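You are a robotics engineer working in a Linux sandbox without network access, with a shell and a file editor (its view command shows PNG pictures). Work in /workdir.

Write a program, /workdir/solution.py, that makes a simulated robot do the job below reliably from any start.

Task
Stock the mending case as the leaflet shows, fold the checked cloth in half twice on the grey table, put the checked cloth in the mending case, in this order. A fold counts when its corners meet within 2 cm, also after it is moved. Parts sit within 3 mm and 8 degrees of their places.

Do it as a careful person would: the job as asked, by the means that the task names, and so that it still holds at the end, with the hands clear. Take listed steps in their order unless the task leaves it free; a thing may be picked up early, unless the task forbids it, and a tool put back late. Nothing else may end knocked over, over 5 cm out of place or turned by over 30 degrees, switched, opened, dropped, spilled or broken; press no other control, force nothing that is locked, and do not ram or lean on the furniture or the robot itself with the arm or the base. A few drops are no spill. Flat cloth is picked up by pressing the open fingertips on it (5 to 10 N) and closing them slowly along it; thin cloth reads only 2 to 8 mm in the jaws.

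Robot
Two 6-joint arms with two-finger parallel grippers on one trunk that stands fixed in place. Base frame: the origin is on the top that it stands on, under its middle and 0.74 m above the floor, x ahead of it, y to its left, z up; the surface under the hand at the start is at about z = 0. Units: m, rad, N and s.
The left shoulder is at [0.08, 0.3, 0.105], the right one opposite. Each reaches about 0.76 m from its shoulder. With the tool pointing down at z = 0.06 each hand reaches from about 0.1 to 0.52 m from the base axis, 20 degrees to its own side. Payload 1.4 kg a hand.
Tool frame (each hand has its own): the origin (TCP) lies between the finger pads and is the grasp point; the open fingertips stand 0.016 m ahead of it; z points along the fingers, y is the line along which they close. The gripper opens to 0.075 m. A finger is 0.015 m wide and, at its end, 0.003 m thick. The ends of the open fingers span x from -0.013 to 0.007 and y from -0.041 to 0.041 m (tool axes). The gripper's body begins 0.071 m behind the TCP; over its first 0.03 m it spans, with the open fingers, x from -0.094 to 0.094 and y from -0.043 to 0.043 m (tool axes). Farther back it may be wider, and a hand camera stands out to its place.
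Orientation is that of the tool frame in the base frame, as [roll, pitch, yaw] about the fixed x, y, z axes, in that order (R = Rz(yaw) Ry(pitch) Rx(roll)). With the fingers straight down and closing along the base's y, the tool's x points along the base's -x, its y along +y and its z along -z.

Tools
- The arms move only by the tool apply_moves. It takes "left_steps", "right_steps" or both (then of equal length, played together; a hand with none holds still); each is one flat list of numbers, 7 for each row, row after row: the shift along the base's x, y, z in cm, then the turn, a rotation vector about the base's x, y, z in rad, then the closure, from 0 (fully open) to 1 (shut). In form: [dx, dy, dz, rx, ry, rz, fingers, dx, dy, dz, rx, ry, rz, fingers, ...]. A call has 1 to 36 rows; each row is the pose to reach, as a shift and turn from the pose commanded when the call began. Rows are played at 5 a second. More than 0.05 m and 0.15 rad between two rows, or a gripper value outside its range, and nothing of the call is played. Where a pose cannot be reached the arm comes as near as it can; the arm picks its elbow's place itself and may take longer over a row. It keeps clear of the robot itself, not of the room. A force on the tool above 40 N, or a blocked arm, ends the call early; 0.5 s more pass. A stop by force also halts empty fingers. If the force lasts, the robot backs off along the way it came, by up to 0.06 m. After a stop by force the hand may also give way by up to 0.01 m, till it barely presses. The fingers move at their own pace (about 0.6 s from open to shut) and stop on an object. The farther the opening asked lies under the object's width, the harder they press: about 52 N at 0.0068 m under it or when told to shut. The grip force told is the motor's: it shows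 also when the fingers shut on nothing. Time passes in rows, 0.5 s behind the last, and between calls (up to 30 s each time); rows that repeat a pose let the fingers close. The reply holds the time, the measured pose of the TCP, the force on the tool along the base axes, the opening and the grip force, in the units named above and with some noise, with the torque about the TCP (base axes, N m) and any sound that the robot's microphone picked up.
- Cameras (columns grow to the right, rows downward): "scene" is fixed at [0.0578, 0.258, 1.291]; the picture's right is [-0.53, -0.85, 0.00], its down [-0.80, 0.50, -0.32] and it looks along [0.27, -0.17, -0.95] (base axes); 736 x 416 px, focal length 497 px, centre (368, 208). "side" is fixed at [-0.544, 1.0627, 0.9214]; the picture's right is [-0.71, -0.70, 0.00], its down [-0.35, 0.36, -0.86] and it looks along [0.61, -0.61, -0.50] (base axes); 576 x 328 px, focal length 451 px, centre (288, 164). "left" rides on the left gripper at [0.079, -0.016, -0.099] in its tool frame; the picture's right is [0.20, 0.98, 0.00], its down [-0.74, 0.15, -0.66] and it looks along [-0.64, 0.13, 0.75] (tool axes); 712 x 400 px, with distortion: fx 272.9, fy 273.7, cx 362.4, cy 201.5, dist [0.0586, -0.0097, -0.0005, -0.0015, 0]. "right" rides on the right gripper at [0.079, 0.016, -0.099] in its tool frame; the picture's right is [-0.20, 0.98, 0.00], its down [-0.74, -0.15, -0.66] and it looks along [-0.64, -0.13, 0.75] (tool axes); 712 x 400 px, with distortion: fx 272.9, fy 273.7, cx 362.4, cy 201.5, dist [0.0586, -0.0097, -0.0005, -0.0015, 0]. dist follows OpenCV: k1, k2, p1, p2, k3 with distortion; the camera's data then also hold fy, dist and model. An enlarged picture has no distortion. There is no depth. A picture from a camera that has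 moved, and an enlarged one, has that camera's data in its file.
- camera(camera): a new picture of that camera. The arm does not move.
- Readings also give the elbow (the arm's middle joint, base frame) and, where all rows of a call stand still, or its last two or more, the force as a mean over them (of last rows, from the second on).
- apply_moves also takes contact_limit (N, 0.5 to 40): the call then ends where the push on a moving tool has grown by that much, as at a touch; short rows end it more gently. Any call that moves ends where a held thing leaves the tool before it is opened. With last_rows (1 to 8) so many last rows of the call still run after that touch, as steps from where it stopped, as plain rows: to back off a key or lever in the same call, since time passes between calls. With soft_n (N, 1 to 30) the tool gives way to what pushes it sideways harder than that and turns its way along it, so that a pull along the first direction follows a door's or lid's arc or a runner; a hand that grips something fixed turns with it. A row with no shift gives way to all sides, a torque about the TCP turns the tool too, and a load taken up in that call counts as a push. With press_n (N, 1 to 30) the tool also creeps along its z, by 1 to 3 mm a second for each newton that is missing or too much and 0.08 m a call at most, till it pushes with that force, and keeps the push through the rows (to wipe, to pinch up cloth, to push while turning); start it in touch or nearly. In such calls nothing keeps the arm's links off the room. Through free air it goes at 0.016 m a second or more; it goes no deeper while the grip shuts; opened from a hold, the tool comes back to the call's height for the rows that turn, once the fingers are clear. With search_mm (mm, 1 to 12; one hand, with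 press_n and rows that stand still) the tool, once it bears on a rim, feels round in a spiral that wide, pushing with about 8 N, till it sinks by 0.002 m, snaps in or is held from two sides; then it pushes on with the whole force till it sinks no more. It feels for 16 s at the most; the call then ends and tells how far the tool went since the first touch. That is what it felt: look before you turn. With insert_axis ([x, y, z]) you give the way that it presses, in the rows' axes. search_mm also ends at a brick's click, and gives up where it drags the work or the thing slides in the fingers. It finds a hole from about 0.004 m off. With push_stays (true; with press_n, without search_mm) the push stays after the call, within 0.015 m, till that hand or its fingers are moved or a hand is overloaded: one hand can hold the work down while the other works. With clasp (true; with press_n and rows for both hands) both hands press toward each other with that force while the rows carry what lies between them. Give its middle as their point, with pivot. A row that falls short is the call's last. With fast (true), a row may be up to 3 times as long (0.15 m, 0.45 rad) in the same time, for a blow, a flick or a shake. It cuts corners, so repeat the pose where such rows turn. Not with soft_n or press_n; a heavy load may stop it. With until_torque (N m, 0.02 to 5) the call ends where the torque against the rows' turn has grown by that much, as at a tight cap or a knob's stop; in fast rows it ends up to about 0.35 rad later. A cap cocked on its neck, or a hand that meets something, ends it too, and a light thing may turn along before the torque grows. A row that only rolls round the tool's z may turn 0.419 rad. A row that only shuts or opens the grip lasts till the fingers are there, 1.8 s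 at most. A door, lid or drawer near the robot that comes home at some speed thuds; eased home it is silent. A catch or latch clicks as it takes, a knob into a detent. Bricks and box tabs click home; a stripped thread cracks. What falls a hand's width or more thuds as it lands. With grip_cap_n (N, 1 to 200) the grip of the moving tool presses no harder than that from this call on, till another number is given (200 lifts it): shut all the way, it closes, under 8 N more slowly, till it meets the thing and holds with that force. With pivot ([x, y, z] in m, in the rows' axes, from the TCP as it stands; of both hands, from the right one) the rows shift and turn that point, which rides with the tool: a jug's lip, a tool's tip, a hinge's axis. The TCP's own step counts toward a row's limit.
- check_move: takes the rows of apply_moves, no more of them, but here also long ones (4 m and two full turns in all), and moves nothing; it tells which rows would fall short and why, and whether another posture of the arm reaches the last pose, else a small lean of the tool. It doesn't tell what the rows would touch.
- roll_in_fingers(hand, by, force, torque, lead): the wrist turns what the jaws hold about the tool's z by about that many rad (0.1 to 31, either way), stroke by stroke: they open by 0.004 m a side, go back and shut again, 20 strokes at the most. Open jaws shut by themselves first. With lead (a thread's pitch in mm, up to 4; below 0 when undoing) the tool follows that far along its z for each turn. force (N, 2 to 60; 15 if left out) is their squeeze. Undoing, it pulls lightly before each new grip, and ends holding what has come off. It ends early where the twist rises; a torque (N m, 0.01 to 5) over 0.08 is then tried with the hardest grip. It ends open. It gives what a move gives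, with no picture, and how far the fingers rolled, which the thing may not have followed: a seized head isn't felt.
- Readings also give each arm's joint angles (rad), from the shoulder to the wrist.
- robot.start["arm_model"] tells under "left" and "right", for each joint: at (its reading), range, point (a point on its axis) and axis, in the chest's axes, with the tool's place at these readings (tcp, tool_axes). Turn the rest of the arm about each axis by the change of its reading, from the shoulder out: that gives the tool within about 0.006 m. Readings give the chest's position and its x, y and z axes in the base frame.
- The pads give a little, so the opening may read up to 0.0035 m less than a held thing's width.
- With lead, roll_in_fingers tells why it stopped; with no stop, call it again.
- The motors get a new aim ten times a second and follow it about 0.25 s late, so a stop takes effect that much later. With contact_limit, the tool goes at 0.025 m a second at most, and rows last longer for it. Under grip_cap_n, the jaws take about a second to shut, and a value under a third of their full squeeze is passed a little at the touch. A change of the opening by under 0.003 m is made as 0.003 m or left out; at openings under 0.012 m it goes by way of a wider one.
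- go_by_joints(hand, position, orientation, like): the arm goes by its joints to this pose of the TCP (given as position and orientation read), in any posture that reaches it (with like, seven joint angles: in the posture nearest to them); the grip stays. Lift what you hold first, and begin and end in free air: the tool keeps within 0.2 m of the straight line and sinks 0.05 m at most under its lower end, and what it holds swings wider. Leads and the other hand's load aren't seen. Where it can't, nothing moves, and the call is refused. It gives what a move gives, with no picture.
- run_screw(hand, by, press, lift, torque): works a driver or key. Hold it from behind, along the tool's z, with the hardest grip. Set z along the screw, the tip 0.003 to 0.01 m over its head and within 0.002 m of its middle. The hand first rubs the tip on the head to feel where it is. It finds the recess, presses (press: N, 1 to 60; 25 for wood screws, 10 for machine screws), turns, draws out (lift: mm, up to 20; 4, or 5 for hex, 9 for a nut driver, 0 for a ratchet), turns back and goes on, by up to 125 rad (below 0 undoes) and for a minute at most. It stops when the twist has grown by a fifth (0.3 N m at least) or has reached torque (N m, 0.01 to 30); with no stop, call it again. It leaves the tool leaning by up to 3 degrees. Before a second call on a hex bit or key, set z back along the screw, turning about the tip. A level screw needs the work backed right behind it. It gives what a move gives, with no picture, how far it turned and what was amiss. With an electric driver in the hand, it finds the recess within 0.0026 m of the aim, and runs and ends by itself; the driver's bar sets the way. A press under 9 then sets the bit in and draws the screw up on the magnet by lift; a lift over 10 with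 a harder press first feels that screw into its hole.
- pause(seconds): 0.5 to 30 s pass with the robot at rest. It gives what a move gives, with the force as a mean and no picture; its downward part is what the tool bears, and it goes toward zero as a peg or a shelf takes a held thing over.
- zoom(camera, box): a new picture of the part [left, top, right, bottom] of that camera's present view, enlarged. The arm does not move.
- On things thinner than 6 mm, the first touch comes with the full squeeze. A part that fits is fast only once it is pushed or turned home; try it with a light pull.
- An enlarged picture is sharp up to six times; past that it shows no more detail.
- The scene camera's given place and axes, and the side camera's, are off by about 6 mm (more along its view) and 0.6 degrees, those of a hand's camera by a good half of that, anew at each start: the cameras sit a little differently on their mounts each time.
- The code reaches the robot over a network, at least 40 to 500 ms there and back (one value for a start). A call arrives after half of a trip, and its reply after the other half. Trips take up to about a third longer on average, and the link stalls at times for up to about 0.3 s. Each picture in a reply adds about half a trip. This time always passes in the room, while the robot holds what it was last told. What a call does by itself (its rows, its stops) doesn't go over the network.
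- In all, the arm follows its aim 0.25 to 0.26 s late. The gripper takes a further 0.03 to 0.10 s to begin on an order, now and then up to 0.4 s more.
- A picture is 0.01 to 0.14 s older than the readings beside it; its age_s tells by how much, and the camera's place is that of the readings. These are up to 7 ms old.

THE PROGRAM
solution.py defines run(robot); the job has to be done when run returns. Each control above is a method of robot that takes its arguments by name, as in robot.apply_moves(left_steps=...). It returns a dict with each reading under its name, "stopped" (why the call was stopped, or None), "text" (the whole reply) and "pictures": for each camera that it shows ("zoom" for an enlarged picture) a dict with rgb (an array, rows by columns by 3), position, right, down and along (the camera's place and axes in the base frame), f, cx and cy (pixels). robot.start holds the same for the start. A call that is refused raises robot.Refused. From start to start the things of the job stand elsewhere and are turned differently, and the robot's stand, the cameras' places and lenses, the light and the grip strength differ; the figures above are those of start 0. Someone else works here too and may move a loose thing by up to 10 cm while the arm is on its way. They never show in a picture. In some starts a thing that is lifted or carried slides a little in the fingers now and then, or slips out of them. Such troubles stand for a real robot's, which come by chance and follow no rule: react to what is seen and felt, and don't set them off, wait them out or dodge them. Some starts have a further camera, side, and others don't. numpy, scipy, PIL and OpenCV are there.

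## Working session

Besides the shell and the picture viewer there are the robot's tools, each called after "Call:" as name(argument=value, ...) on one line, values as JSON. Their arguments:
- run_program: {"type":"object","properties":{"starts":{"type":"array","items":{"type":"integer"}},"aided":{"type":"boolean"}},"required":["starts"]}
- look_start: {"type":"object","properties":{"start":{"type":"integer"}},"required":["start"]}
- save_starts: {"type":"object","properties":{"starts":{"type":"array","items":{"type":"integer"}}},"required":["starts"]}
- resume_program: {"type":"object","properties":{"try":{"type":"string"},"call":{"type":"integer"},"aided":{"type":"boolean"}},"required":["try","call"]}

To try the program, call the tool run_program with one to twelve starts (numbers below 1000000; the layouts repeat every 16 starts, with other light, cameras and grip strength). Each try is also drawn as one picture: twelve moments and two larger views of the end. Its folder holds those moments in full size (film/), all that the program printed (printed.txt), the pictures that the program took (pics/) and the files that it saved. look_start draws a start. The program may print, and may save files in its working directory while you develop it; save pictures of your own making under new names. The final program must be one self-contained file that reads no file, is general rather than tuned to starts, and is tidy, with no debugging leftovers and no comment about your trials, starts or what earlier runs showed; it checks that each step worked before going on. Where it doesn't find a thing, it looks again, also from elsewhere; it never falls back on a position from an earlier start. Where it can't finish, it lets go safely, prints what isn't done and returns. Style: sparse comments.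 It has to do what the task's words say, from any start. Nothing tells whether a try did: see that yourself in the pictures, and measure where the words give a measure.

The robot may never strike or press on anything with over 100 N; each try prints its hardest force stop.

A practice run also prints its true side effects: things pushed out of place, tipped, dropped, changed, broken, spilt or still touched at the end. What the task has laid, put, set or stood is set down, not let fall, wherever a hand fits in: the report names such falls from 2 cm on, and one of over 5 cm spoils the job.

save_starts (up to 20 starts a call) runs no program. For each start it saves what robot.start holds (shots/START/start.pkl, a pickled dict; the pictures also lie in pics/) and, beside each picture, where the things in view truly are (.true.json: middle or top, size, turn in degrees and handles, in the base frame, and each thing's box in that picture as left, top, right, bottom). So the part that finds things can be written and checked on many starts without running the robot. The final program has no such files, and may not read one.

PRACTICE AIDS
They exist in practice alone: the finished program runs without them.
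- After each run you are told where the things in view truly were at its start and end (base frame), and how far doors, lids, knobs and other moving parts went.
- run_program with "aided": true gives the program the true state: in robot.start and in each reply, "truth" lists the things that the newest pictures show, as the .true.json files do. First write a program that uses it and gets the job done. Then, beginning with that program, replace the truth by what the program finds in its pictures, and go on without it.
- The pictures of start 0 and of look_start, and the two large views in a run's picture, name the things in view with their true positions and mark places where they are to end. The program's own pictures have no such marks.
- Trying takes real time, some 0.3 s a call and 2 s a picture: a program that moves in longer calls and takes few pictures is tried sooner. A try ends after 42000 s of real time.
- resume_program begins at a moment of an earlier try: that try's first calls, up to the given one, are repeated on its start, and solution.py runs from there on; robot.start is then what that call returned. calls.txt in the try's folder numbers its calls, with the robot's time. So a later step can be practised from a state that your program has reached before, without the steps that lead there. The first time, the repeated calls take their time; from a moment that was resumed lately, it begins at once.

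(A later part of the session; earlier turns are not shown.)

Call:
run_program(starts=[510,511,512,513,514,515,516,517,518,519,520,521], aided=true)

```text
start 510: the program ran to its end; ended at 1154 s after 705 calls; force stops 0; side effects: none; picture: runs/185_start510/film.png
truly, at the start (base frame, m): cotton spool middle [0.465, -0.314, 0.017], turned 29.0 degrees; cotton spool middle [0.592, -0.308, 0.017], turned -33.0 degrees; cotton spool middle [0.27, -0.454, 0.017], turned 60.0 degrees; cotton spool middle [0.146, -0.342, 0.017], turned 137.0 degrees; cotton spool middle [0.273, -0.372, 0.017], turned 65.0 degrees; pin pot middle [0.342, -0.43, 0.013], turned 57.0 degrees; thimble middle [0.162, -0.124, 0.011], turned 9.0 degrees; tape measure middle [0.331, -0.327, 0.008], turned -177.0 degrees; checked cloth middle [0.369, 0.211, 0.001], its own corners [[0.194, 0.38, 0.002], [0.203, 0.046, 0.001], [0.536, 0.049, 0.001], [0.526, 0.383, 0.001]], 100% lying open; grey table top [0.348, 0.08, 0.0], turned -90.0 degrees; mending case top [0.441, -0.142, 0.005], turned -90.0 degrees; mending case middle [0.398, -0.142, 0.017], turned -90.0 degrees; mending kit leaflet middle [0.674, 0.284, 0.143], turned -91.0 degrees
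truly, at the end (base frame, m): cotton spool middle [0.261, -0.051, 0.028], turned 109.0 degrees; cotton spool middle [0.261, -0.097, 0.028], turned 32.0 degrees; cotton spool middle [0.261, -0.142, 0.028], turned 76.0 degrees; cotton spool middle [0.261, -0.187, 0.028], turned -147.0 degrees; cotton spool middle [0.261, -0.232, 0.028], turned 102.0 degrees; pin pot middle [0.301, -0.158, 0.018], turned 83.0 degrees; thimble middle [0.303, -0.052, 0.022], turned -51.0 degrees; needle tube middle [0.303, -0.1, 0.036], turned 35.0 degrees; tape measure middle [0.302, -0.225, 0.013], turned -166.0 degrees; checked cloth middle [0.444, -0.138, 0.01], its own corners [[0.371, -0.222, 0.017], [0.369, -0.21, 0.006], [0.363, -0.212, 0.007], [0.357, -0.213, 0.016]], 27% lying open; grey table top [0.348, 0.08, 0.0], turned -90.0 degrees; mending case top [0.441, -0.142, 0.005], turned -90.0 degrees; mending case middle [0.398, -0.142, 0.017], turned -90.0 degrees
Done.

start 511: the program ran to its end; ended at 1061 s after 706 calls; force stops 0; side effects: none; picture: runs/185_start511/film.png
truly, at the start (base frame, m): cotton spool middle [0.34, -0.462, 0.017], turned 42.0 degrees; cotton spool middle [0.438, -0.356, 0.017], turned 110.0 degrees; cotton spool middle [0.577, -0.315, 0.017], turned -36.0 degrees; cotton spool middle [0.215, -0.371, 0.017], turned 172.0 degrees; cotton spool middle [0.581, -0.475, 0.017], turned 101.0 degrees; pin pot middle [0.191, -0.281, 0.013], turned -2.0 degrees; thimble middle [0.186, -0.18, 0.011], turned -105.0 degrees; needle tube middle [0.269, -0.467, 0.031], turned -115.0 degrees; tape measure middle [0.149, -0.461, 0.008], turned -81.0 degrees; checked cloth middle [0.335, 0.195, 0.001], its own corners [[0.136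, 0.335, 0.002], [0.197, 0.007, 0.001], [0.525, 0.061, 0.001], [0.464, 0.389, 0.001]], 100% lying open; grey table top [0.348, 0.08, 0.0], turned -90.0 degrees; mending case top [0.441, -0.142, 0.005], turned -90.0 degrees; mending case middle [0.398, -0.142, 0.017], turned -90.0 degrees; mending kit leaflet middle [0.659, 0.2, 0.143], turned -88.0 degrees
truly, at the end (base frame, m): cotton spool middle [0.261, -0.051, 0.028], turned 141.0 degrees; cotton spool middle [0.261, -0.096, 0.028], turned -174.0 degrees; cotton spool middle [0.262, -0.141, 0.028], turned -25.0 degrees; cotton spool middle [0.261, -0.186, 0.028], turned -134.0 degrees; cotton spool middle [0.261, -0.232, 0.028], turned 117.0 degrees; pin pot middle [0.302, -0.158, 0.018], turned 25.0 degrees; thimble middle [0.303, -0.052, 0.022], turned -152.0 degrees; needle tube middle [0.303, -0.099, 0.036], turned -60.0 degrees; tape measure middle [0.303, -0.226, 0.013], turned -74.0 degrees; checked cloth middle [0.454, -0.151, 0.013], its own corners [[0.376, -0.071, 0.02], [0.379, -0.089, 0.006], [0.38, -0.086, 0.007], [0.375, -0.068, 0.008]], 25% lying open; grey table top [0.348, 0.08, 0.0], turned -90.0 degrees; mending case top [0.441, -0.142, 0.005], turned -90.0 degrees; mending case middle [0.398, -0.142, 0.017], turned -90.0 degrees
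Done.

start 512: the program ran to its end; ended at 980 s after 724 calls; force stops 0; side effects: none; picture: runs/185_start512/film.png
truly, at the start (base frame, m): cotton spool middle [0.608, -0.289, 0.017], turned -85.0 degrees; cotton spool middle [0.57, -0.341, 0.017], turned -99.0 degrees; cotton spool middle [0.171, -0.197, 0.017], turned 55.0 degrees; cotton spool middle [0.337, -0.315, 0.017], turned 88.0 degrees; cotton spool middle [0.617, -0.213, 0.017], turned -111.0 degrees; pin pot middle [0.293, -0.381, 0.013], turned 149.0 degrees; thimble middle [0.333, -0.47, 0.011], turned -112.0 degrees; needle tube middle [0.398, -0.299, 0.031], turned 33.0 degrees; tape measure middle [0.475, -0.467, 0.008], turned -158.0 degrees; checked cloth middle [0.386, 0.232, 0.001], its own corners [[0.227, 0.417, 0.002], [0.205, 0.084, 0.001], [0.536, 0.055, 0.001], [0.559, 0.388, 0.001]], 100% lying open; grey table top [0.348, 0.08, 0.0], turned -90.0 degrees; mending case top [0.441, -0.142, 0.005], turned -90.0 degrees; mending case middle [0.398, -0.142, 0.017], turned -90.0 degrees; mending kit leaflet middle [0.647, 0.203, 0.143], turned -90.0 degrees
truly, at the end (base frame, m): cotton spool middle [0.261, -0.051, 0.028], turned -14.0 degrees; cotton spool middle [0.261, -0.096, 0.028], turned -23.0 degrees; cotton spool middle [0.261, -0.142, 0.028], turned 34.0 degrees; cotton spool middle [0.261, -0.186, 0.028], turned 92.0 degrees; cotton spool middle [0.26, -0.232, 0.028], turned -135.0 degrees; pin pot middle [0.301, -0.158, 0.018], turned 175.0 degrees; thimble middle [0.303, -0.051, 0.022], turned -117.0 degrees; needle tube middle [0.303, -0.1, 0.036], turned 72.0 degrees; tape measure middle [0.302, -0.225, 0.013], turned -142.0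 degrees; checked cloth middle [0.444, -0.15, 0.01], its own corners [[0.364, -0.08, 0.015], [0.361, -0.075, 0.006], [0.361, -0.069, 0.008], [0.371, -0.067, 0.013]], 27% lying open; grey table top [0.348, 0.08, 0.0], turned -90.0 degrees; mending case top [0.441, -0.142, 0.005], turned -90.0 degrees; mending case middle [0.398, -0.142, 0.017], turned -90.0 degrees
Done.

start 513: the program ran to its end; ended at 1026 s after 694 calls; force stops 0; side effects: none; picture: runs/185_start513/film.png
truly, at the start (base frame, m): cotton spool middle [0.13, -0.549, 0.017], turned 121.0 degrees; cotton spool middle [0.202, -0.575, 0.017], turned -163.0 degrees; cotton spool middle [0.37, -0.457, 0.017], turned -91.0 degrees; cotton spool middle [0.022, -0.419, 0.017], turned 75.0 degrees; cotton spool middle [0.473, -0.537, 0.017], turned 107.0 degrees; pin pot middle [0.28, -0.479, 0.013], turned 41.0 degrees; thimble middle [0.557, -0.437, 0.011], turned 62.0 degrees; needle tube middle [0.431, -0.588, 0.031], turned 64.0 degrees; tape measure middle [0.617, -0.387, 0.008], turned 70.0 degrees; checked cloth middle [0.334, 0.078, 0.001], its own corners [[0.124, 0.201, 0.002], [0.21, -0.121, 0.001], [0.533, -0.041, 0.001], [0.446, 0.281, 0.001]], 100% lying open; grey table top [0.298, -0.07, 0.0], turned -90.0 degrees; mending case top [0.391, -0.292, 0.005], turned -90.0 degrees; mending case middle [0.348, -0.292, 0.017], turned -90.0 degrees; mending kit leaflet middle [0.614, 0.014, 0.143], turned -91.0 degrees
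truly, at the end (base frame, m): cotton spool middle [0.211, -0.202, 0.028], turned -88.0 degrees; cotton spool middle [0.211, -0.247, 0.028], turned -60.0 degrees; cotton spool middle [0.211, -0.292, 0.028], turned -84.0 degrees; cotton spool middle [0.211, -0.337, 0.028], turned -176.0 degrees; cotton spool middle [0.211, -0.382, 0.028], turned 147.0 degrees; pin pot middle [0.252, -0.308, 0.018], turned 81.0 degrees; thimble middle [0.253, -0.202, 0.022], turned 85.0 degrees; needle tube middle [0.253, -0.25, 0.036], turned 104.0 degrees; tape measure middle [0.253, -0.376, 0.013], turned 102.0 degrees; checked cloth middle [0.41, -0.313, 0.01], its own corners [[0.334, -0.236, 0.016], [0.328, -0.238, 0.006], [0.329, -0.231, 0.007], [0.34, -0.229, 0.014]], 27% lying open; grey table top [0.298, -0.07, 0.0], turned -90.0 degrees; mending case top [0.391, -0.292, 0.005], turned -90.0 degrees
Done.

start 514: the program ran to its end; ended at 908 s after 664 calls; force stops 0; side effects: none; picture: runs/185_start514/film.png
truly, at the start (base frame, m): cotton spool middle [0.306, -0.59, 0.017], turned 42.0 degrees; cotton spool middle [0.118, -0.582, 0.017], turned -128.0 degrees; cotton spool middle [0.396, -0.587, 0.017], turned -150.0 degrees; cotton spool middle [-0.015, -0.398, 0.017], turned 23.0 degrees; cotton spool middle [0.114, -0.524, 0.017], turned 66.0 degrees; pin pot middle [0.403, -0.642, 0.013], turned 72.0 degrees; thimble middle [0.24, -0.616, 0.011], turned 137.0 degrees; needle tube middle [0.537, -0.478, 0.031], turned -17.0 degrees; tape measure middle [0.127, -0.659, 0.008], turned 171.0 degrees; checked cloth middle [0.277, -0.04, 0.001], its own corners [[0.059, 0.07, 0.002], [0.166, -0.246, 0.001], [0.483, -0.146, 0.001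], [0.377, 0.17, 0.001]], 100% lying open; grey table top [0.298, -0.17, 0.0], turned -90.0 degrees; mending case top [0.391, -0.392, 0.005], turned -90.0 degrees; mending case middle [0.348, -0.392, 0.017], turned -90.0 degrees; mending kit leaflet middle [0.613, -0.023, 0.143], turned -88.0 degrees
truly, at the end (base frame, m): cotton spool middle [0.212, -0.302, 0.028], turned 170.0 degrees; cotton spool middle [0.211, -0.347, 0.028], turned 17.0 degrees; cotton spool middle [0.211, -0.392, 0.028], turned -155.0 degrees; cotton spool middle [0.211, -0.437, 0.028], turned 172.0 degrees; cotton spool middle [0.211, -0.482, 0.028], turned 119.0 degrees; pin pot middle [0.253, -0.408, 0.018], turned 105.0 degrees; thimble middle [0.253, -0.302, 0.022], turned -161.0 degrees; needle tube middle [0.253, -0.35, 0.036], turned -26.0 degrees; tape measure middle [0.252, -0.477, 0.013], turned 65.0 degrees; checked cloth middle [0.408, -0.397, 0.009], its own corners [[0.342, -0.317, 0.019], [0.338, -0.309, 0.006], [0.343, -0.298, 0.006], [0.345, -0.307, 0.019]], 28% lying open; grey table top [0.298, -0.17, 0.0], turned -90.0 degrees; mending case top [0.391, -0.392, 0.005], turned -90.0 degrees; mending case middle [0.348, -0.392, 0.017], turned -90.0 degrees
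Done.

start 515: the program ran to its end; ended at 1015 s after 693 calls; force stops 0; side effects: none; picture: runs/185_start515/film.png
truly, at the start (base frame, m): cotton spool middle [0.429, -0.584, 0.017], turned 102.0 degrees; cotton spool middle [0.557, -0.492, 0.017], turned -61.0 degrees; cotton spool middle [0.473, -0.566, 0.017], turned -85.0 degrees; cotton spool middle [-0.007, -0.446, 0.017], turned 120.0 degrees; cotton spool middle [0.31, -0.71, 0.017], turned 102.0 degrees; pin pot middle [0.603, -0.441, 0.013], turned -161.0 degrees; thimble middle [0.214, -0.69, 0.011], turned 23.0 degrees; needle tube middle [0.584, -0.56, 0.031], turned -131.0 degrees; tape measure middle [0.243, -0.606, 0.008], turned 13.0 degrees; checked cloth middle [0.323, -0.017, 0.001], its own corners [[0.105, 0.092, 0.002], [0.213, -0.224, 0.001], [0.529, -0.122, 0.001], [0.421, 0.194, 0.001]], 100% lying open; grey table top [0.298, -0.17, 0.0], turned -90.0 degrees; mending case top [0.391, -0.392, 0.005], turned -90.0 degrees; mending kit leaflet middle [0.614, 0.011, 0.143], turned -91.0 degrees; mending case middle [0.348, -0.392, 0.017], turned -90.0 degrees
truly, at the end (base frame, m): cotton spool middle [0.21, -0.302, 0.028], turned -163.0 degrees; cotton spool middle [0.211, -0.347, 0.028], turned -121.0 degrees; cotton spool middle [0.211, -0.392, 0.028], turned -124.0 degrees; cotton spool middle [0.211, -0.437, 0.028], turned 171.0 degrees; cotton spool middle [0.211, -0.482, 0.028], turned 58.0 degrees; pin pot middle [0.253, -0.408, 0.018], turned -132.0 degrees; thimble middle [0.253, -0.301, 0.022], turned 24.0 degrees; needle tube middle [0.254, -0.35, 0.036], turned -141.0 degrees; tape measure middle [0.253, -0.476, 0.013], turned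 -85.0 degrees; checked cloth middle [0.409, -0.395, 0.011], its own corners [[0.336, -0.313, 0.024], [0.338, -0.318, 0.006], [0.339, -0.318, 0.008], [0.343, -0.306, 0.016]], 25% lying open; grey table top [0.298, -0.17, 0.0], turned -90.0 degrees; mending case top [0.391, -0.392, 0.005], turned -90.0 degrees; mending case middle [0.348, -0.392, 0.017], turned -90.0 degrees
Done.

start 516: the program ran to its end; ended at 1203 s after 661 calls; force stops 0; side effects: none; picture: runs/185_start516/film.png
truly, at the start (base frame, m): cotton spool middle [0.238, -0.55, 0.017], turned -22.0 degrees; cotton spool middle [0.297, -0.564, 0.017], turned -26.0 degrees; cotton spool middle [0.179, -0.671, 0.017], turned -90.0 degrees; cotton spool middle [0.074, -0.525, 0.017], turned -172.0 degrees; cotton spool middle [0.421, -0.557, 0.017], turned 168.0 degrees; pin pot middle [0.36, -0.617, 0.013], turned -133.0 degrees; thimble middle [0.366, -0.712, 0.011], turned -142.0 degrees; needle tube middle [0.007, -0.447, 0.031], turned -57.0 degrees; tape measure middle [0.113, -0.59, 0.008], turned 7.0 degrees; checked cloth middle [0.284, -0.082, 0.001], its own corners [[0.092, 0.068, 0.002], [0.136, -0.263, 0.001], [0.466, -0.226, 0.001], [0.423, 0.105, 0.001]], 100% lying open; grey table top [0.298, -0.17, 0.0], turned -90.0 degrees; mending case top [0.391, -0.392, 0.005], turned -90.0 degrees; mending case middle [0.348, -0.392, 0.017], turned -90.0 degrees; mending kit leaflet middle [0.611, -0.083, 0.143], turned -89.0 degrees
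truly, at the end (base frame, m): cotton spool middle [0.211, -0.302, 0.028], turned 109.0 degrees; cotton spool middle [0.211, -0.347, 0.028], turned -64.0 degrees; cotton spool middle [0.211, -0.392, 0.028], turned -65.0 degrees; cotton spool middle [0.212, -0.437, 0.028], turned -90.0 degrees; cotton spool middle [0.211, -0.482, 0.028], turned -176.0 degrees; pin pot middle [0.252, -0.407, 0.018], turned -87.0 degrees; thimble middle [0.253, -0.302, 0.022], turned -112.0 degrees; needle tube middle [0.253, -0.35, 0.036], turned 57.0 degrees; tape measure middle [0.252, -0.476, 0.013], turned 83.0 degrees; checked cloth middle [0.403, -0.404, 0.009], its own corners [[0.325, -0.335, 0.017], [0.322, -0.329, 0.006], [0.324, -0.317, 0.007], [0.324, -0.325, 0.017]], 28% lying open; grey table top [0.298, -0.17, 0.0], turned -90.0 degrees; mending case top [0.391, -0.392, 0.005], turned -90.0 degrees; mending case middle [0.348, -0.392, 0.017], turned -90.0 degrees
Done.

start 517: the program ran to its end; ended at 1182 s after 773 calls; force stops 0; side effects: none; picture: runs/185_start517/film.png
truly, at the start (base frame, m): cotton spool middle [0.391, -0.34, 0.017], turned 119.0 degrees; cotton spool middle [0.42, -0.41, 0.017], turned 96.0 degrees; cotton spool middle [0.271, -0.38, 0.017], turned 52.0 degrees; cotton spool middle [0.318, -0.478, 0.017], turned -21.0 degrees; cotton spool middle [0.153, -0.262, 0.017], turned 86.0 degrees; pin pot middle [0.335, -0.321, 0.013], turned 126.0 degrees; thimble middle [0.583, -0.333, 0.011], turned 71.0 degrees; needle tube middle [0.445, -0.316, 0.031], turned 153.0 degrees; tape measure middle [0.223, -0.44, 0.008], turned 131.0 degrees; checked cloth middle [0.365, 0.21, 0.001], its own corners [[0.146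, 0.317, 0.002], [0.257, 0.003, 0.001], [0.572, 0.107, 0.001], [0.461, 0.422, 0.001]], 100% lying open; grey table top [0.348, 0.08, 0.0], turned -90.0 degrees; mending case top [0.441, -0.142, 0.005], turned -90.0 degrees; mending case middle [0.398, -0.142, 0.017], turned -90.0 degrees; mending kit leaflet middle [0.662, 0.301, 0.143], turned -94.0 degrees
truly, at the end (base frame, m): cotton spool middle [0.261, -0.051, 0.028], turned -154.0 degrees; cotton spool middle [0.26, -0.097, 0.028], turned -180.0 degrees; cotton spool middle [0.261, -0.142, 0.028], turned 60.0 degrees; cotton spool middle [0.261, -0.186, 0.028], turned -46.0 degrees; cotton spool middle [0.261, -0.231, 0.028], turned 117.0 degrees; pin pot middle [0.302, -0.158, 0.018], turned 133.0 degrees; thimble middle [0.303, -0.051, 0.022], turned 109.0 degrees; needle tube middle [0.303, -0.1, 0.036], turned -165.0 degrees; tape measure middle [0.302, -0.226, 0.013], turned 174.0 degrees; checked cloth middle [0.435, -0.15, 0.011], its own corners [[0.355, -0.068, 0.018], [0.353, -0.072, 0.007], [0.36, -0.072, 0.008], [0.36, -0.075, 0.012]], 25% lying open; grey table top [0.348, 0.08, 0.0], turned -90.0 degrees; mending case top [0.441, -0.142, 0.005], turned -90.0 degrees; mending case middle [0.398, -0.142, 0.017], turned -90.0 degrees
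Done.

start 518: the program ran to its end; ended at 1341 s after 696 calls; force stops 0; side effects: none; picture: runs/185_start518/film.png
truly, at the start (base frame, m): cotton spool middle [0.381, -0.362, 0.017], turned -148.0 degrees; cotton spool middle [0.199, -0.219, 0.017], turned 176.0 degrees; cotton spool middle [0.358, -0.48, 0.017], turned -150.0 degrees; cotton spool middle [0.137, -0.377, 0.017], turned 28.0 degrees; cotton spool middle [0.444, -0.449, 0.017], turned 179.0 degrees; pin pot middle [0.237, -0.303, 0.013], turned 19.0 degrees; thimble middle [0.129, -0.243, 0.011], turned -41.0 degrees; needle tube middle [0.496, -0.3, 0.031], turned -67.0 degrees; tape measure middle [0.555, -0.318, 0.008], turned -37.0 degrees; checked cloth middle [0.4, 0.235, 0.001], its own corners [[0.222, 0.401, 0.002], [0.237, 0.067, 0.001], [0.569, 0.076, 0.001], [0.554, 0.409, 0.001]], 100% lying open; grey table top [0.348, 0.08, 0.0], turned -90.0 degrees; mending case top [0.441, -0.142, 0.005], turned -90.0 degrees; mending case middle [0.398, -0.142, 0.017], turned -90.0 degrees; mending kit leaflet middle [0.666, 0.253, 0.143], turned -89.0 degrees
truly, at the end (base frame, m): cotton spool middle [0.261, -0.051, 0.028], turned -56.0 degrees; cotton spool middle [0.261, -0.096, 0.028], turned -120.0 degrees; cotton spool middle [0.261, -0.141, 0.028], turned -158.0 degrees; cotton spool middle [0.261, -0.186, 0.028], turned 42.0 degrees; cotton spool middle [0.261, -0.232, 0.028], turned -141.0 degrees; pin pot middle [0.303, -0.157, 0.018], turned 57.0 degrees; thimble middle [0.304, -0.052, 0.022], turned 95.0 degrees; needle tube middle [0.303, -0.1, 0.036], turned -27.0 degrees; tape measure middle [0.303, -0.225, 0.013], turned -28.0 degrees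; checked cloth middle [0.456, -0.15, 0.011], its own corners [[0.379, -0.065, 0.009], [0.373, -0.082, 0.006], [0.375, -0.083, 0.008], [0.38, -0.067, 0.008]], 25% lying open; grey table top [0.348, 0.08, 0.0], turned -90.0 degrees; mending case top [0.441, -0.142, 0.005], turned -90.0 degrees; mending case middle [0.398, -0.142, 0.017], turned -90.0 degrees; mending kit leaflet middle [0.666, 0.253, 0.143], turned -89.0 degrees
Done.

start 519: the program ran to its end; ended at 905 s after 681 calls; force stops 0; side effects: none; picture: runs/185_start519/film.png
truly, at the start (base frame, m): cotton spool middle [0.441, -0.6, 0.017], turned -95.0 degrees; cotton spool middle [0.147, -0.521, 0.017], turned 120.0 degrees; cotton spool middle [0.236, -0.677, 0.017], turned 146.0 degrees; cotton spool middle [0.244, -0.601, 0.017], turned -98.0 degrees; cotton spool middle [0.414, -0.747, 0.017], turned 89.0 degrees; pin pot middle [0.501, -0.676, 0.013], turned -132.0 degrees; thimble middle [0.056, -0.623, 0.011], turned -115.0 degrees; needle tube middle [0.384, -0.668, 0.031], turned -120.0 degrees; tape measure middle [0.061, -0.472, 0.008], turned 27.0 degrees; checked cloth middle [0.305, -0.073, 0.001], its own corners [[0.126, 0.091, 0.002], [0.143, -0.242, 0.001], [0.476, -0.231, 0.001], [0.458, 0.102, 0.001]], 100% lying open; grey table top [0.298, -0.17, 0.0], turned -90.0 degrees; mending case top [0.391, -0.392, 0.005], turned -90.0 degrees; mending case middle [0.348, -0.392, 0.017], turned -90.0 degrees; mending kit leaflet middle [0.61, -0.077, 0.143], turned -88.0 degrees
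truly, at the end (base frame, m): cotton spool middle [0.212, -0.302, 0.028], turned -134.0 degrees; cotton spool middle [0.211, -0.347, 0.028], turned -97.0 degrees; cotton spool middle [0.212, -0.392, 0.028], turned 179.0 degrees; cotton spool middle [0.211, -0.437, 0.028], turned -128.0 degrees; cotton spool middle [0.212, -0.482, 0.028], turned 158.0 degrees; pin pot middle [0.253, -0.408, 0.018], turned -71.0 degrees; thimble middle [0.253, -0.301, 0.022], turned -60.0 degrees; needle tube middle [0.254, -0.35, 0.036], turned -104.0 degrees; tape measure middle [0.253, -0.476, 0.013], turned -29.0 degrees; checked cloth middle [0.406, -0.412, 0.01], its own corners [[0.328, -0.339, 0.018], [0.329, -0.336, 0.006], [0.333, -0.326, 0.007], [0.328, -0.332, 0.016]], 26% lying open; grey table top [0.298, -0.17, 0.0], turned -90.0 degrees; mending case top [0.391, -0.392, 0.005], turned -90.0 degrees; mending case middle [0.348, -0.392, 0.017], turned -90.0 degrees
Done.

start 520: the program ran to its end; ended at 990 s after 713 calls; force stops 0; side effects: none; picture: runs/185_start520/film.png
truly, at the start (base frame, m): cotton spool middle [0.224, -0.436, 0.017], turned 161.0 degrees; cotton spool middle [0.141, -0.548, 0.017], turned 29.0 degrees; cotton spool middle [0.245, -0.538, 0.017], turned 99.0 degrees; cotton spool middle [0.599, -0.375, 0.017], turned 159.0 degrees; cotton spool middle [0.349, -0.529, 0.017], turned -36.0 degrees; pin pot middle [0.399, -0.422, 0.013], turned 82.0 degrees; thimble middle [0.494, -0.403, 0.011], turned -43.0 degrees; needle tube middle [0.197, -0.478, 0.031], turned 24.0 degrees; tape measure middle [0.031, -0.447, 0.008], turned 172.0 degrees; checked cloth middle [0.335, 0.129, 0.001], its own corners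 [[0.145, 0.28, 0.002], [0.186, -0.051, 0.001], [0.516, -0.016, 0.001], [0.475, 0.315, 0.001]], 100% lying open; grey table top [0.298, -0.02, 0.0], turned -90.0 degrees; mending case top [0.391, -0.242, 0.005], turned -90.0 degrees; mending kit leaflet middle [0.611, 0.156, 0.143], turned -86.0 degrees; mending case middle [0.348, -0.242, 0.017], turned -90.0 degrees
truly, at the end (base frame, m): cotton spool middle [0.212, -0.152, 0.028], turned -81.0 degrees; cotton spool middle [0.211, -0.197, 0.028], turned 147.0 degrees; cotton spool middle [0.211, -0.241, 0.028], turned 127.0 degrees; cotton spool middle [0.211, -0.287, 0.028], turned 94.0 degrees; cotton spool middle [0.211, -0.331, 0.028], turned 38.0 degrees; pin pot middle [0.252, -0.258, 0.018], turned 105.0 degrees; thimble middle [0.254, -0.152, 0.022], turned -8.0 degrees; needle tube middle [0.253, -0.2, 0.036], turned 110.0 degrees; tape measure middle [0.252, -0.325, 0.013], turned -71.0 degrees; checked cloth middle [0.4, -0.239, 0.012], its own corners [[0.315, -0.166, 0.017], [0.327, -0.157, 0.007], [0.333, -0.159, 0.008], [0.332, -0.154, 0.013]], 26% lying open; grey table top [0.298, -0.02, 0.0], turned -90.0 degrees; mending case top [0.391, -0.242, 0.005], turned -90.0 degrees; mending case middle [0.348, -0.242, 0.017], turned -90.0 degrees; mending kit leaflet middle [0.611, 0.156, 0.143], turned -86.0 degrees
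Done.

start 521: the program ran to its end; ended at 1045 s after 674 calls; force stops 0; side effects: none; picture: runs/185_start521/film.png
truly, at the start (base frame, m): cotton spool middle [0.367, -0.557, 0.017], turned -92.0 degrees; cotton spool middle [0.422, -0.606, 0.017], turned 103.0 degrees; cotton spool middle [0.454, -0.67, 0.017], turned 170.0 degrees; cotton spool middle [0.14, -0.508, 0.017], turned 2.0 degrees; cotton spool middle [0.188, -0.489, 0.017], turned 12.0 degrees; pin pot middle [0.661, -0.443, 0.013], turned 84.0 degrees; thimble middle [0.395, -0.515, 0.011], turned 91.0 degrees; needle tube middle [0.45, -0.559, 0.031], turned -173.0 degrees; tape measure middle [0.298, -0.525, 0.008], turned -175.0 degrees; checked cloth middle [0.336, 0.042, 0.001], its own corners [[0.105, 0.118, 0.002], [0.256, -0.179, 0.001], [0.555, -0.034, 0.001], [0.404, 0.264, 0.001]], 100% lying open; grey table top [0.348, -0.12, 0.0], turned -90.0 degrees; mending case top [0.441, -0.342, 0.005], turned -90.0 degrees; mending kit leaflet middle [0.66, 0.069, 0.143], turned -92.0 degrees; mending case middle [0.398, -0.342, 0.017], turned -90.0 degrees
truly, at the end (base frame, m): cotton spool middle [0.261, -0.252, 0.028], turned -51.0 degrees; cotton spool middle [0.262, -0.297, 0.028], turned 138.0 degrees; cotton spool middle [0.261, -0.342, 0.028], turned 179.0 degrees; cotton spool middle [0.261, -0.387, 0.028], turned 70.0 degrees; cotton spool middle [0.261, -0.433, 0.028], turned 26.0 degrees; pin pot middle [0.301, -0.358, 0.018], turned 72.0 degrees; thimble middle [0.303, -0.253, 0.022], turned 144.0 degrees; needle tube middle [0.303, -0.3, 0.036], turned -140.0 degrees; tape measure middle [0.302, -0.427, 0.013], turned -142.0 degrees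; checked cloth middle [0.459, -0.358, 0.01], its own corners [[0.388, -0.279, 0.018], [0.382, -0.279, 0.006], [0.383, -0.272, 0.008], [0.387, -0.272, 0.018]], 27% lying open; grey table top [0.348, -0.12, 0.0], turned -90.0 degrees; mending case top [0.441, -0.342, 0.005], turned -90.0 degrees; mending case middle [0.398, -0.342, 0.017], turned -90.0 degrees
Done.
```

```bash
cd /workdir; python3 f13.py 185_ v | cut -c1-200; for s in runs/185_*; do grep -h "TROUBLE\|CRASH\|out of reach" $s/log.txt | cut -c1-140 | sed "s/^/${s: -3} /"; done
```

```text
185_start510 no fold
185_start517 gross
185/511 -12,-2,13 -14,-10,-1 0,0,1 M18 | -16,-4,14 -20,-4,2 -2,0,0 M23 |
185/512 -4,7,10 -10,2,8 -1,-2,0 M14 | 8,3,8 -5,10,6 -3,0,1 M14 |
185/513 -1,6,10 -9,6,8 -2,-2,0 M14 | 2,6,10 -6,12,8 -4,0,0 M17 |
185/514 9,6,12 0,1,14 -5,-2,0 M20 | 14,2,13 4,4,13 -6,2,0 M23 |
185/515 -3,7,12 -13,1,12 -1,-1,0 M18 | -5,-2,17 -12,4,9 0,0,1 M18 |
185/516 8,6,10 0,-2,12 -5,-2,0 M17 | 12,2,10 2,1,10 -6,1,0 M20 |
185/518 -18,2,3 -18,-1,1 0,0,1 M19 | -18,5,2 -16,6,1 0,1,1 M18 |
185/519 4,-4,10 0,-6,9 -4,0,0 M13 | 8,-3,12 1,-3,10 -5,2,0 M17 |
185/520 14,-2,14 -6,0,10 -2,2,0 M20 | 8,-15,10 -4,2,6 1,3,0 M21 |
185/521 0,3,12 -5,1,12 -2,-2,0 M13 | 4,6,11 -4,4,11 -4,0,1 M14 |
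10 mean [-0.1  3.  10.6] [-7.5 -0.8  8.4] [-2.2 -0.8  0.6] sd [9.1 3.7 2.9] [6.2 3.9 4.6] [1.7 1.1 0.3] M 13 13 14 14 17 18 18 19 20 20
10 mean [ 1.6 -0.1 10.6] [-5.8  3.6  7.5] [-2.6  1.1  0.7] sd [10.5  5.9  3.7] [7.2 4.8 3.8] [2.4 0.9 0.3] M 14 14 17 17 18 18 20 21 23 23
soft fail 0.41, with shift (0, 0) 0.41
510 616 1008s  move l 13  [192.5 199.7  38.3] F [3.1, 1.1, -0.1] gap 0.0029 7.2 left hand out of reach, approached as far as the arm can: row 3 
510 622 1017s  move l 13  [189.5 204.1  49.4] F [1.5, 1.1, 1.5] gap 0.0029 7.1 left hand out of reach, approached as far as the arm can: row 1 (
510 622 1017s  TROUBLE the left arm fell short [('persist', 2549), ('fold_twice', 2436), ('fold', 2428), ('make', 2247), ('pull_to_end', 2217), 
510 628 1025s  move l 7  [190.3 202.5  62.9] F [-0.9, 0.6, -2.6] gap 0.0299 0.2 left hand out of reach, approached as far as the arm can: row 5 
515 519 758s  move l 8  [403.2   9.8  20.1] F [-6.8, 8.1, -1.6] gap 0.0 40.4 right hand out of reach, approached as far as the arm can: row 1 (r
515 519 758s  move r 8  [163.2  -0.9  20.2] F [0.5, -5.0, 3.7] gap 0.0 38.0 right hand out of reach, approached as far as the arm can: row 1 (ro
515 519 758s  TROUBLE the right arm fell short [('persist', 2549), ('fold_twice', 2436), ('fold', 2423), ('arrange', 2413), ('slide', 2403), ('c
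519 261 334s  TROUBLE teal Trouble('it is no longer where it was') [('pick', 1654), ('sight', 1646)]
```

```bash
cd /workdir && cat f18.py | head -30; python3 f18.py "18[45]_" | cut -c1-260
```

```text
"""f18.py REGEX: stage table for fold 2"""
import sys,os,re,numpy as np,pickle
M=lambda d:np.linalg.norm(d[:,None]-d[None],axis=-1).max()
def last(t):
    m=re.findall(r'@\S+ 3:(\S+) 2:(\S+) 1:(\S+) \| max (\d+)',re.findall(r'cloth .*max.*',t)[-1])
    if not m: return None
    d=np.array([[0,0,0]]+[[float(x) for x in w.split(',')] for w in m[-1][:3]]); return d-d[2:].mean(0)
def load(rx):
  out=[]
  for r in sorted(os.listdir('runs')):
    if not re.match(rx,r) or not os.path.exists(f'runs/{r}/log.txt'): continue
    t=open(f'runs/{r}/log.txt').read()
    if 'STATE fold2' not in t or 'STATE ready2' not in t: continue
    s=t[t.rindex('STATE ready2'):t.index('STATE fold2')]
    N={}
    for tag,a,b in re.findall(r'now (\w+) (.*) \| (.*)',s):
        N.setdefault(tag,[]).append(np.array([[float(x) for x in w.split(',')] for w in (a+' '+b).split()]))
    if 'down' not in N or len(N['open'])<3: continue
    out.append(dict(name=r.replace('_start','/'),N=N,gap=re.findall(r'GAP (\S+) (\S+)',s),fold=last(s),end=last(t) if 'overhang' in t else None,text=s,all=t))
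  return out
if __name__=='__main__':
  f=lambda v:','.join('%d'%round(x) for x in v)
  rows=[]
  for d in load(sys.argv[1]):
    N=d['N']; p=N['pressed'][-1]; dn=N['down'][-1]; mid=lambda a:a[1:3].mean(0); o=N['open'][-3:]; e=d['end']
    rows.append((M(d['fold']),f"{d['name']:8s} 3-0:{f((p[3]-p[0])[:2]):7s} c0-t:{f((p[0]-p[5])[:2]):7s} g{d['gap'][-1][1]} n{len(d['gap'])} h0:{f(dn[0]-dn[5]):10s} h3:{f(dn[3]-dn[5]):10s} L:{f(dn[5]-mid(dn)):9s} l{dn[4][0]-dn[5][0]:3.0f} o:{f(o[0][0]-mid(o[0])):11s}{f(o[0][3]-mid(o[0])):11s} F:{f(d['fold'][0]):10s} {f(d['fold'][1]):10s} M{M(d['fold']):.0f} "+(f"{M(e):.0f}" if e is not None else '')))
  for _,r in sorted(rows): print(r)
184/109  3-0:-11,0   c0-t:16,-31  g2.2 n1 h0:-2,-22,12  h3:-7,-31,17  L:13,40,12  l -9 o:4,6,10     -6,0,12     F:2,1,8      -4,-1,8    M11 13
184/13   3-0:-12,1   c0-t:14,-30  g2.0 n1 h0:-2,-10,7   h3:-3,-27,18  L:18,37,13  l -6 o:6,19,13    -6,1,17     F:-2,5,8     -8,-1,10   M12 12
185/519  3-0:-14,-3  c0-t:15,-32  g2.4 n1 h0:-1,-20,13  h3:-5,-32,16  L:14,36,12  l-12 o:5,1,14     -1,-3,13    F:4,-4,10    0,-6,9     M13 18
185/521  3-0:-12,-2  c0-t:13,-30  g2.2 n1 h0:-2,-16,9   h3:-5,-28,19  L:12,41,11  l -8 o:2,12,14    -4,6,18     F:0,3,12     -5,1,12    M14 15
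185/513  3-0:-12,1   c0-t:15,-29  g2.9 n1 h0:-1,-16,10  h3:-5,-18,21  L:18,38,13  l-15 o:4,12,11    -8,6,9      F:-1,6,10    -9,6,8     M14 17
185/512  3-0:-12,-3  c0-t:18,-24  g2.3 n1 h0:1,-21,12   h3:-1,-27,19  L:11,47,14  l-22 o:6,20,18    -6,15,26    F:-4,7,10    -10,2,8    M14 15
184/414  3-0:-14,4   c0-t:21,-26  g2.9 n1 h0:-1,-5,10   h3:-2,-19,21  L:8,36,14   l-26 o:2,11,18    -6,-1,11    F:-4,3,12    -6,-3,10   M15 15
184/45   3-0:-13,0   c0-t:14,-30  g2.6 n1 h0:4,-14,9    h3:-2,-30,16  L:9,34,12   l -9 o:6,10,12    -2,0,16     F:6,3,12     -2,-2,14   M17 22
184/415  3-0:-12,-5  c0-t:19,-25  g2.7 n1 h0:-1,-9,10   h3:-1,-24,19  L:10,36,14  l-23 o:-2,10,15   -4,4,22     F:-6,0,15    -7,0,14    M17 17
184/404  3-0:-10,-4  c0-t:10,-29  g2.0 n1 h0:-2,-20,11  h3:-7,-29,19  L:14,40,14  l -7 o:-2,7,10    -10,-1,14   F:-6,2,8     -10,-4,10  M18 18
185/516  3-0:-14,-2  c0-t:14,-30  g2.4 n1 h0:2,-23,4    h3:-5,-32,16  L:13,38,12  l -9 o:12,10,10   -1,2,16     F:8,6,10     0,-2,12    M18 21
185/515  3-0:-3,6    c0-t:9,-28   g2.7 n2 h0:9,-12,3    h3:10,-15,4   L:19,38,11  l -8 o:29,18,28   18,14,28    F:-3,7,12    -13,1,12   M18 19
184/403  3-0:-10,8   c0-t:13,-34  g2.5 n1 h0:1,-19,10   h3:0,-33,16   L:22,38,14  l -7 o:16,10,18   -2,2,18     F:12,4,12    -4,0,12    M18 18
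185/511  3-0:-8,-5   c0-t:19,-24  g3.0 n2 h0:11,-27,1   h3:-1,-34,17  L:10,38,10  l-21 o:9,6,28     -10,-4,14   F:-12,-2,13  -14,-10,-1 M19 23
185/518  3-0:-13,-1  c0-t:18,-27  g2.9 n1 h0:-1,-8,8    h3:-1,-21,21  L:17,44,16  l-27 o:-10,21,20  -18,6,18    F:-18,2,3    -18,-1,1   M19 18
184/410  3-0:-13,1   c0-t:14,-30  g2.5 n1 h0:-2,-10,7   h3:-6,-18,19  L:17,36,15  l -9 o:-3,8,9     -16,6,7     F:-6,-4,5    -16,2,2    M19 17
185/514  3-0:-13,0   c0-t:12,-29  g2.6 n1 h0:2,-24,2    h3:-5,-31,16  L:13,39,12  l-10 o:13,10,10   0,4,18      F:9,6,12     0,1,14     M20 23
185/520  3-0:-13,2   c0-t:12,-30  g2.7 n1 h0:2,-18,10   h3:-3,-28,17  L:24,32,12  l -4 o:18,4,16    -6,0,14     F:14,-2,14   -6,0,10    M21 21
184/0    3-0:-14,-2  c0-t:19,-23  g2.9 n1 h0:0,-15,11   h3:1,-25,18   L:14,34,8   l-20 o:10,14,21   -10,6,25    F:-3,12,14   -14,2,14   M23 23
184/406  3-0:-15,-4  c0-t:20,-27  g2.5 n1 h0:9,-11,12   h3:8,-13,11   L:11,33,12  l-24 o:6,0,24     -8,2,24     F:-1,-13,18  -15,-6,5   M24 22
184/401  3-0:-12,0   c0-t:14,-32  g2.0 n1 h0:6,-13,11   h3:-3,-19,-10 L:14,40,12  l -8 o:8,14,25    6,23,8      F:-3,0,17    -4,22,6    M25 24
185/517  3-0:-13,2   c0-t:19,-24  g3.0 n1 h0:1,-15,10   h3:1,-21,11   L:19,38,14  l-24 o:7,16,14    1,6,16      F:-27,13,14  0,5,8      M36 12
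```

```bash
cd /workdir && cat > t131.py <<'EOF'
from f18 import *
rows=[]
for d in load(sys.argv[1]):
    N=d['N']; a=float(re.findall(r'NOTE aside \S+ (\S+)',d['text'])[-1]); u=np.array([np.cos(a),np.sin(a),0])
    dn=N['down'][-1]; o=dn[5]
    st=[N['pull'][-1],dn,N['wide'][-1],*N['open'][-3:]]
    tow=[float(x) for x in re.findall(r'NOTE roll \S+ (\S+)',d['text'])]
    g=lambda k:' '.join('%3d'%round((s[k]-o)@u) for s in st)
    p=N['pressed'][-1]; sh=N['shut'][-1]
    rows.append(((st[-1][3]-st[-1][1])@u,f"{d['name']:8s} p3 {(p[3]-p[5])@u:3.0f} mv {(sh[5]-p[5])@u:3.0f} g{d['gap'][-1][1]} tow{sum(tow):3.0f}/{len(tow)} c1 {g(1)} | c2 {g(2)} | c3 {g(3)} | c0 {g(0)}"))
for _,r in sorted(rows): print(r)
EOF
python3 t131.py "18[45]_"
```

```text
184/406  p3  -2 mv -19 g2.5 tow -1/3 c1 -14 -15 -15 -15   0   0 | c2 -20 -22 -21 -21  -7  -7 | c3   8   5 -12 -25 -18 -20 | c0   8   6   2 -12  -2  -8
185/518  p3  -1 mv -17 g2.9 tow  1/3 c1 -27 -27 -26 -26 -11  -4 | c2 -26 -27 -27 -27 -11  -5 | c3  -5  -6 -13 -43 -30 -23 | c0  -2  -3   4 -32 -26 -21
184/410  p3   0 mv -14 g2.5 tow  5/3 c1 -15 -15 -14 -14   1   6 | c2 -21 -21 -20 -20  -5   0 | c3  -5  -6 -15 -33 -18 -13 | c0  -1  -2   1 -20  -6  -3
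184/0    p3  -1 mv -16 g2.9 tow -8/3 c1 -16 -18 -22 -22 -10  -4 | c2 -23 -25 -28 -28 -16 -11 | c3  -7  -5   8 -33 -26 -21 | c0  -3  -3   7 -12 -12  -8
185/511  p3   4 mv -19 g3.0 tow  0/3 c1 -18 -18 -18 -18  -4   2 | c2 -18 -18 -18 -18  -4   1 | c3 -12  -8 -16 -29 -20 -15 | c0   4   5   9  -8 -14 -10
185/515  p3   5 mv -19 g2.7 tow -1/3 c1 -18 -19 -19 -19  -4   2 | c2 -21 -21 -21 -21  -6   0 | c3  12  10  11  -2 -15 -12 | c0  10   9  23  10  -6  -2
184/404  p3  -1 mv -14 g2.0 tow  6/3 c1 -13 -13 -13 -13   0   6 | c2 -17 -18 -18 -18  -5   1 | c3  -8  -8 -15 -25 -12  -6 | c0  -4  -3 -11 -18  -6  -2
185/513  p3   1 mv -17 g2.9 tow -1/3 c1 -17 -18 -18 -18  -2   3 | c2 -22 -21 -21 -21  -5  -1 | c3  -8  -6 -14 -28 -12  -7 | c0  -3  -2 -10 -16  -2   1
185/512  p3  -0 mv -13 g2.3 tow-11/2 c1 -18 -19 -19 -19  -3   7 | c2 -22 -23 -22 -22  -8   4 | c3  -6  -7 -18 -24 -14  -4 | c0  -3  -4  -5 -11  -5   3
184/414  p3   2 mv -14 g2.9 tow  4/3 c1 -14 -13 -13 -13   2   9 | c2 -19 -20 -20 -20  -4   2 | c3  -5  -6 -15 -23  -7  -2 | c0  -1  -2  -2 -11  -2   3
184/415  p3  -1 mv -19 g2.7 tow -7/3 c1 -16 -15 -15 -15  -2  -8 | c2 -21 -21 -21 -21  -8 -13 | c3  -7  -7 -13 -22 -11 -17 | c0  -4  -3 -13 -18  -8 -16
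184/45   p3  -0 mv -15 g2.6 tow  7/4 c1  -8  -5  -7  -7   7  11 | c2 -18 -15 -16 -17  -2   1 | c3   1  -3  -8 -14   0   4 | c0   4   3  -2  -6   8  12
184/13   p3   0 mv -14 g2.0 tow -5/3 c1 -21 -21 -21 -21  -9  -4 | c2 -20 -20 -19 -19  -7  -3 | c3  -3  -5 -16 -26 -15 -11 | c0  -1  -3  -3 -13  -8  -5
185/521  p3  -0 mv -15 g2.2 tow  8/3 c1 -16 -12 -14 -14   1   5 | c2 -21 -16 -18 -18  -4   1 | c3  -2  -6 -11 -19  -6  -2 | c0  -2  -3  -8 -13   1   3
185/520  p3  -1 mv -19 g2.7 tow -3/3 c1 -22 -22 -22 -22  -9  -4 | c2 -25 -25 -25 -25 -12  -7 | c3  -3  -3 -12 -29 -16 -11 | c0  -1   2  10  -5   5   9
184/109  p3   3 mv -13 g2.2 tow  8/3 c1 -16 -15 -15 -15   0   8 | c2 -19 -17 -18 -18  -3   5 | c3  -7  -9 -16 -22  -6   2 | c0  -2  -3  -8 -12   3   9
185/516  p3  -2 mv -16 g2.4 tow  2/3 c1 -11 -10 -11 -10   4   8 | c2 -21 -20 -21 -20  -6  -2 | c3  -3  -7 -12 -16  -1   3 | c0   3   1  -2  -3   9  11
184/401  p3   1 mv -18 g2.0 tow 13/4 c1 -13 -13 -13 -13   3   8 | c2 -19 -19 -19 -18  -2   3 | c3  -3  -4   4  -9  -1   2 | c0   7   5  14  -6   1   3
185/514  p3  -3 mv -16 g2.6 tow  7/3 c1 -11 -10 -11 -11   6  12 | c2 -22 -20 -21 -21  -5   2 | c3  -3  -7 -12 -16   1   7 | c0   1   1  -2  -3  12  16
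185/519  p3  -1 mv -15 g2.4 tow -1/3 c1 -14 -12 -13 -13   2   9 | c2 -22 -20 -20 -20  -6   1 | c3  -4  -7 -13 -18  -3   5 | c0  -2  -2  -7 -12   2   9
184/403  p3   2 mv -16 g2.5 tow -2/3 c1 -19 -24 -23 -23 -10  -3 | c2 -19 -23 -22 -22  -9  -2 | c3   2  -1 -13 -25 -13  -6 | c0   1   0  -3  -6   4  10
185/517  p3   1 mv -21 g3.0 tow -4/3 c1 -24 -24 -24 -24 -11  -8 | c2 -29 -29 -29 -29 -17 -13 | c3  -8  -4 -15 -24 -13  -9 | c0  -6  -2  -9 -17 -41 -34
```

```bash
cd /workdir && cat > t132.py <<'EOF'
from f18 import *
R=[]
for d in load(sys.argv[1]):
    N=d['N']; t=d['all']; pre=t[:t.rindex('STATE ready2')]
    if d['fold'] is None or M(d['fold'])>35 or len(d['gap'])>1: continue
    ln=[[float(x) for x in m.split()] for m in re.findall(r'cloth sheet \[[^\]]*\] \S+ \[([^\]]*)\]',pre)]
    full=[x for x in ln if min(x)>300]; half=[max(x) for x in ln if min(x)<200]
    p=N['pressed'][-1]; u=p[0]-p[1]; u[2]=0; L=np.linalg.norm(u); u/=L
    dn=N['down'][-1]; F=d['fold']
    v=dn[1]-dn[2]; a=re.findall(r'NOTE aside \S+ (\S+)',d['text']); a=float(a[-1]) if a else 0; w=np.array([np.cos(a),np.sin(a),0])
    R.append([(p[2]-p[1])@u,(p[3]-p[0])@u,(p[2]-p[1]-p[3]+p[0])@u,-v@w,L,half[-1],np.mean(half),np.mean(half)-np.mean(full) if full else 0,float(d['gap'][-1][1]),(dn[2]-dn[5])@w,F[0][0],F[1][0],(F[0][0]+F[1][0])/2])
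R=np.array(R); names='c21 c30 slack c21down L seen seenmean seenrel gap c2tip F0 F3 Fm'.split(); np.set_printoptions(precision=2,suppress=True,linewidth=150)
print(len(R)); C=np.corrcoef(R.T)
for n,m,s,c in zip(names,R.mean(0),R.std(0),C): print(f'{n:9s}{m:7.1f}{s:5.1f}',c)
EOF
python3 t132.py "18[45]_"; python3 t132.py "1(7[2-9]|8[0-3])_"
```

```text
19
c21         -4.5  1.2 [ 1.    0.74  0.24  0.39 -0.34 -0.49 -0.28 -0.18 -0.15  0.35 -0.12  0.22  0.03]
c30        -12.6  1.4 [ 0.74  1.   -0.47  0.58 -0.32 -0.41 -0.55 -0.48 -0.38  0.22  0.04  0.15  0.1 ]
slack        8.1  0.9 [ 0.24 -0.47  1.   -0.33  0.02 -0.05  0.43  0.47  0.36  0.14 -0.22  0.06 -0.11]
c21down     -5.1  3.4 [ 0.39  0.58 -0.33  1.   -0.2  -0.28 -0.35 -0.22 -0.13 -0.34 -0.22 -0.37 -0.3 ]
L          332.4  1.5 [-0.34 -0.32  0.02 -0.2   1.    0.49  0.37  0.41 -0.17 -0.14  0.26  0.21  0.25]
seen       345.3  2.9 [-0.49 -0.41 -0.05 -0.28  0.49  1.    0.63  0.65  0.01 -0.27 -0.23 -0.37 -0.31]
seenmean   345.2  1.9 [-0.28 -0.55  0.43 -0.35  0.37  0.63  1.    0.89  0.2  -0.15 -0.46 -0.33 -0.44]
seenrel      2.2  2.2 [-0.18 -0.48  0.47 -0.22  0.41  0.65  0.89  1.    0.16 -0.13 -0.44 -0.32 -0.42]
gap          2.5  0.3 [-0.15 -0.38  0.36 -0.13 -0.17  0.01  0.2   0.16  1.   -0.54 -0.06 -0.28 -0.16]
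c2tip      -20.7  2.9 [ 0.35  0.22  0.14 -0.34 -0.14 -0.27 -0.15 -0.13 -0.54  1.    0.13  0.49  0.3 ]
F0           0.2  7.4 [-0.12  0.04 -0.22 -0.22  0.26 -0.23 -0.46 -0.44 -0.06  0.13  1.    0.73  0.95]
F3          -7.2  5.4 [ 0.22  0.15  0.06 -0.37  0.21 -0.37 -0.33 -0.32 -0.28  0.49  0.73  1.    0.91]
Fm          -3.5  5.9 [ 0.03  0.1  -0.11 -0.3   0.25 -0.31 -0.44 -0.42 -0.16  0.3   0.95  0.91  1.  ]
87
c21         -5.1  2.0 [ 1.    0.82  0.17  0.63  0.25 -0.15 -0.43 -0.42 -0.06  0.33 -0.07 -0.19 -0.14]
c30        -12.7  2.2 [ 0.82  1.   -0.43  0.69  0.17 -0.21 -0.48 -0.47 -0.02  0.4  -0.09 -0.22 -0.17]
slack        7.6  1.3 [ 0.17 -0.43  1.   -0.18  0.1   0.13  0.15  0.15 -0.05 -0.17  0.05  0.07  0.06]
c21down     -5.8  3.1 [ 0.63  0.69 -0.18  1.    0.14 -0.13 -0.34 -0.32 -0.21  0.27  0.08 -0.19 -0.05]
L          329.1 16.9 [ 0.25  0.17  0.1   0.14  1.    0.77  0.34  0.32 -0.26 -0.03  0.41  0.12  0.3 ]
seen       344.9  5.3 [-0.15 -0.21  0.13 -0.13  0.77  1.    0.74  0.72 -0.25 -0.19  0.34  0.15  0.29]
seenmean   345.8  2.9 [-0.43 -0.48  0.15 -0.34  0.34  0.74  1.    0.94 -0.17 -0.23  0.13  0.07  0.11]
seenrel      3.1  2.9 [-0.42 -0.47  0.15 -0.32  0.32  0.72  0.94  1.   -0.15 -0.25  0.1   0.11  0.12]
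gap          2.7  0.4 [-0.06 -0.02 -0.05 -0.21 -0.26 -0.25 -0.17 -0.15  1.   -0.06 -0.34 -0.2  -0.31]
c2tip      -20.9  3.4 [ 0.33  0.4  -0.17  0.27 -0.03 -0.19 -0.23 -0.25 -0.06  1.   -0.25 -0.09 -0.2 ]
F0          -0.8  8.9 [-0.07 -0.09  0.05  0.08  0.41  0.34  0.13  0.1  -0.34 -0.25  1.    0.6   0.91]
F3          -6.3  7.7 [-0.19 -0.22  0.07 -0.19  0.12  0.15  0.07  0.11 -0.2  -0.09  0.6   1.    0.88]
Fm          -3.6  7.4 [-0.14 -0.17  0.06 -0.05  0.3   0.29  0.11  0.12 -0.31 -0.2   0.91  0.88  1.  ]
```

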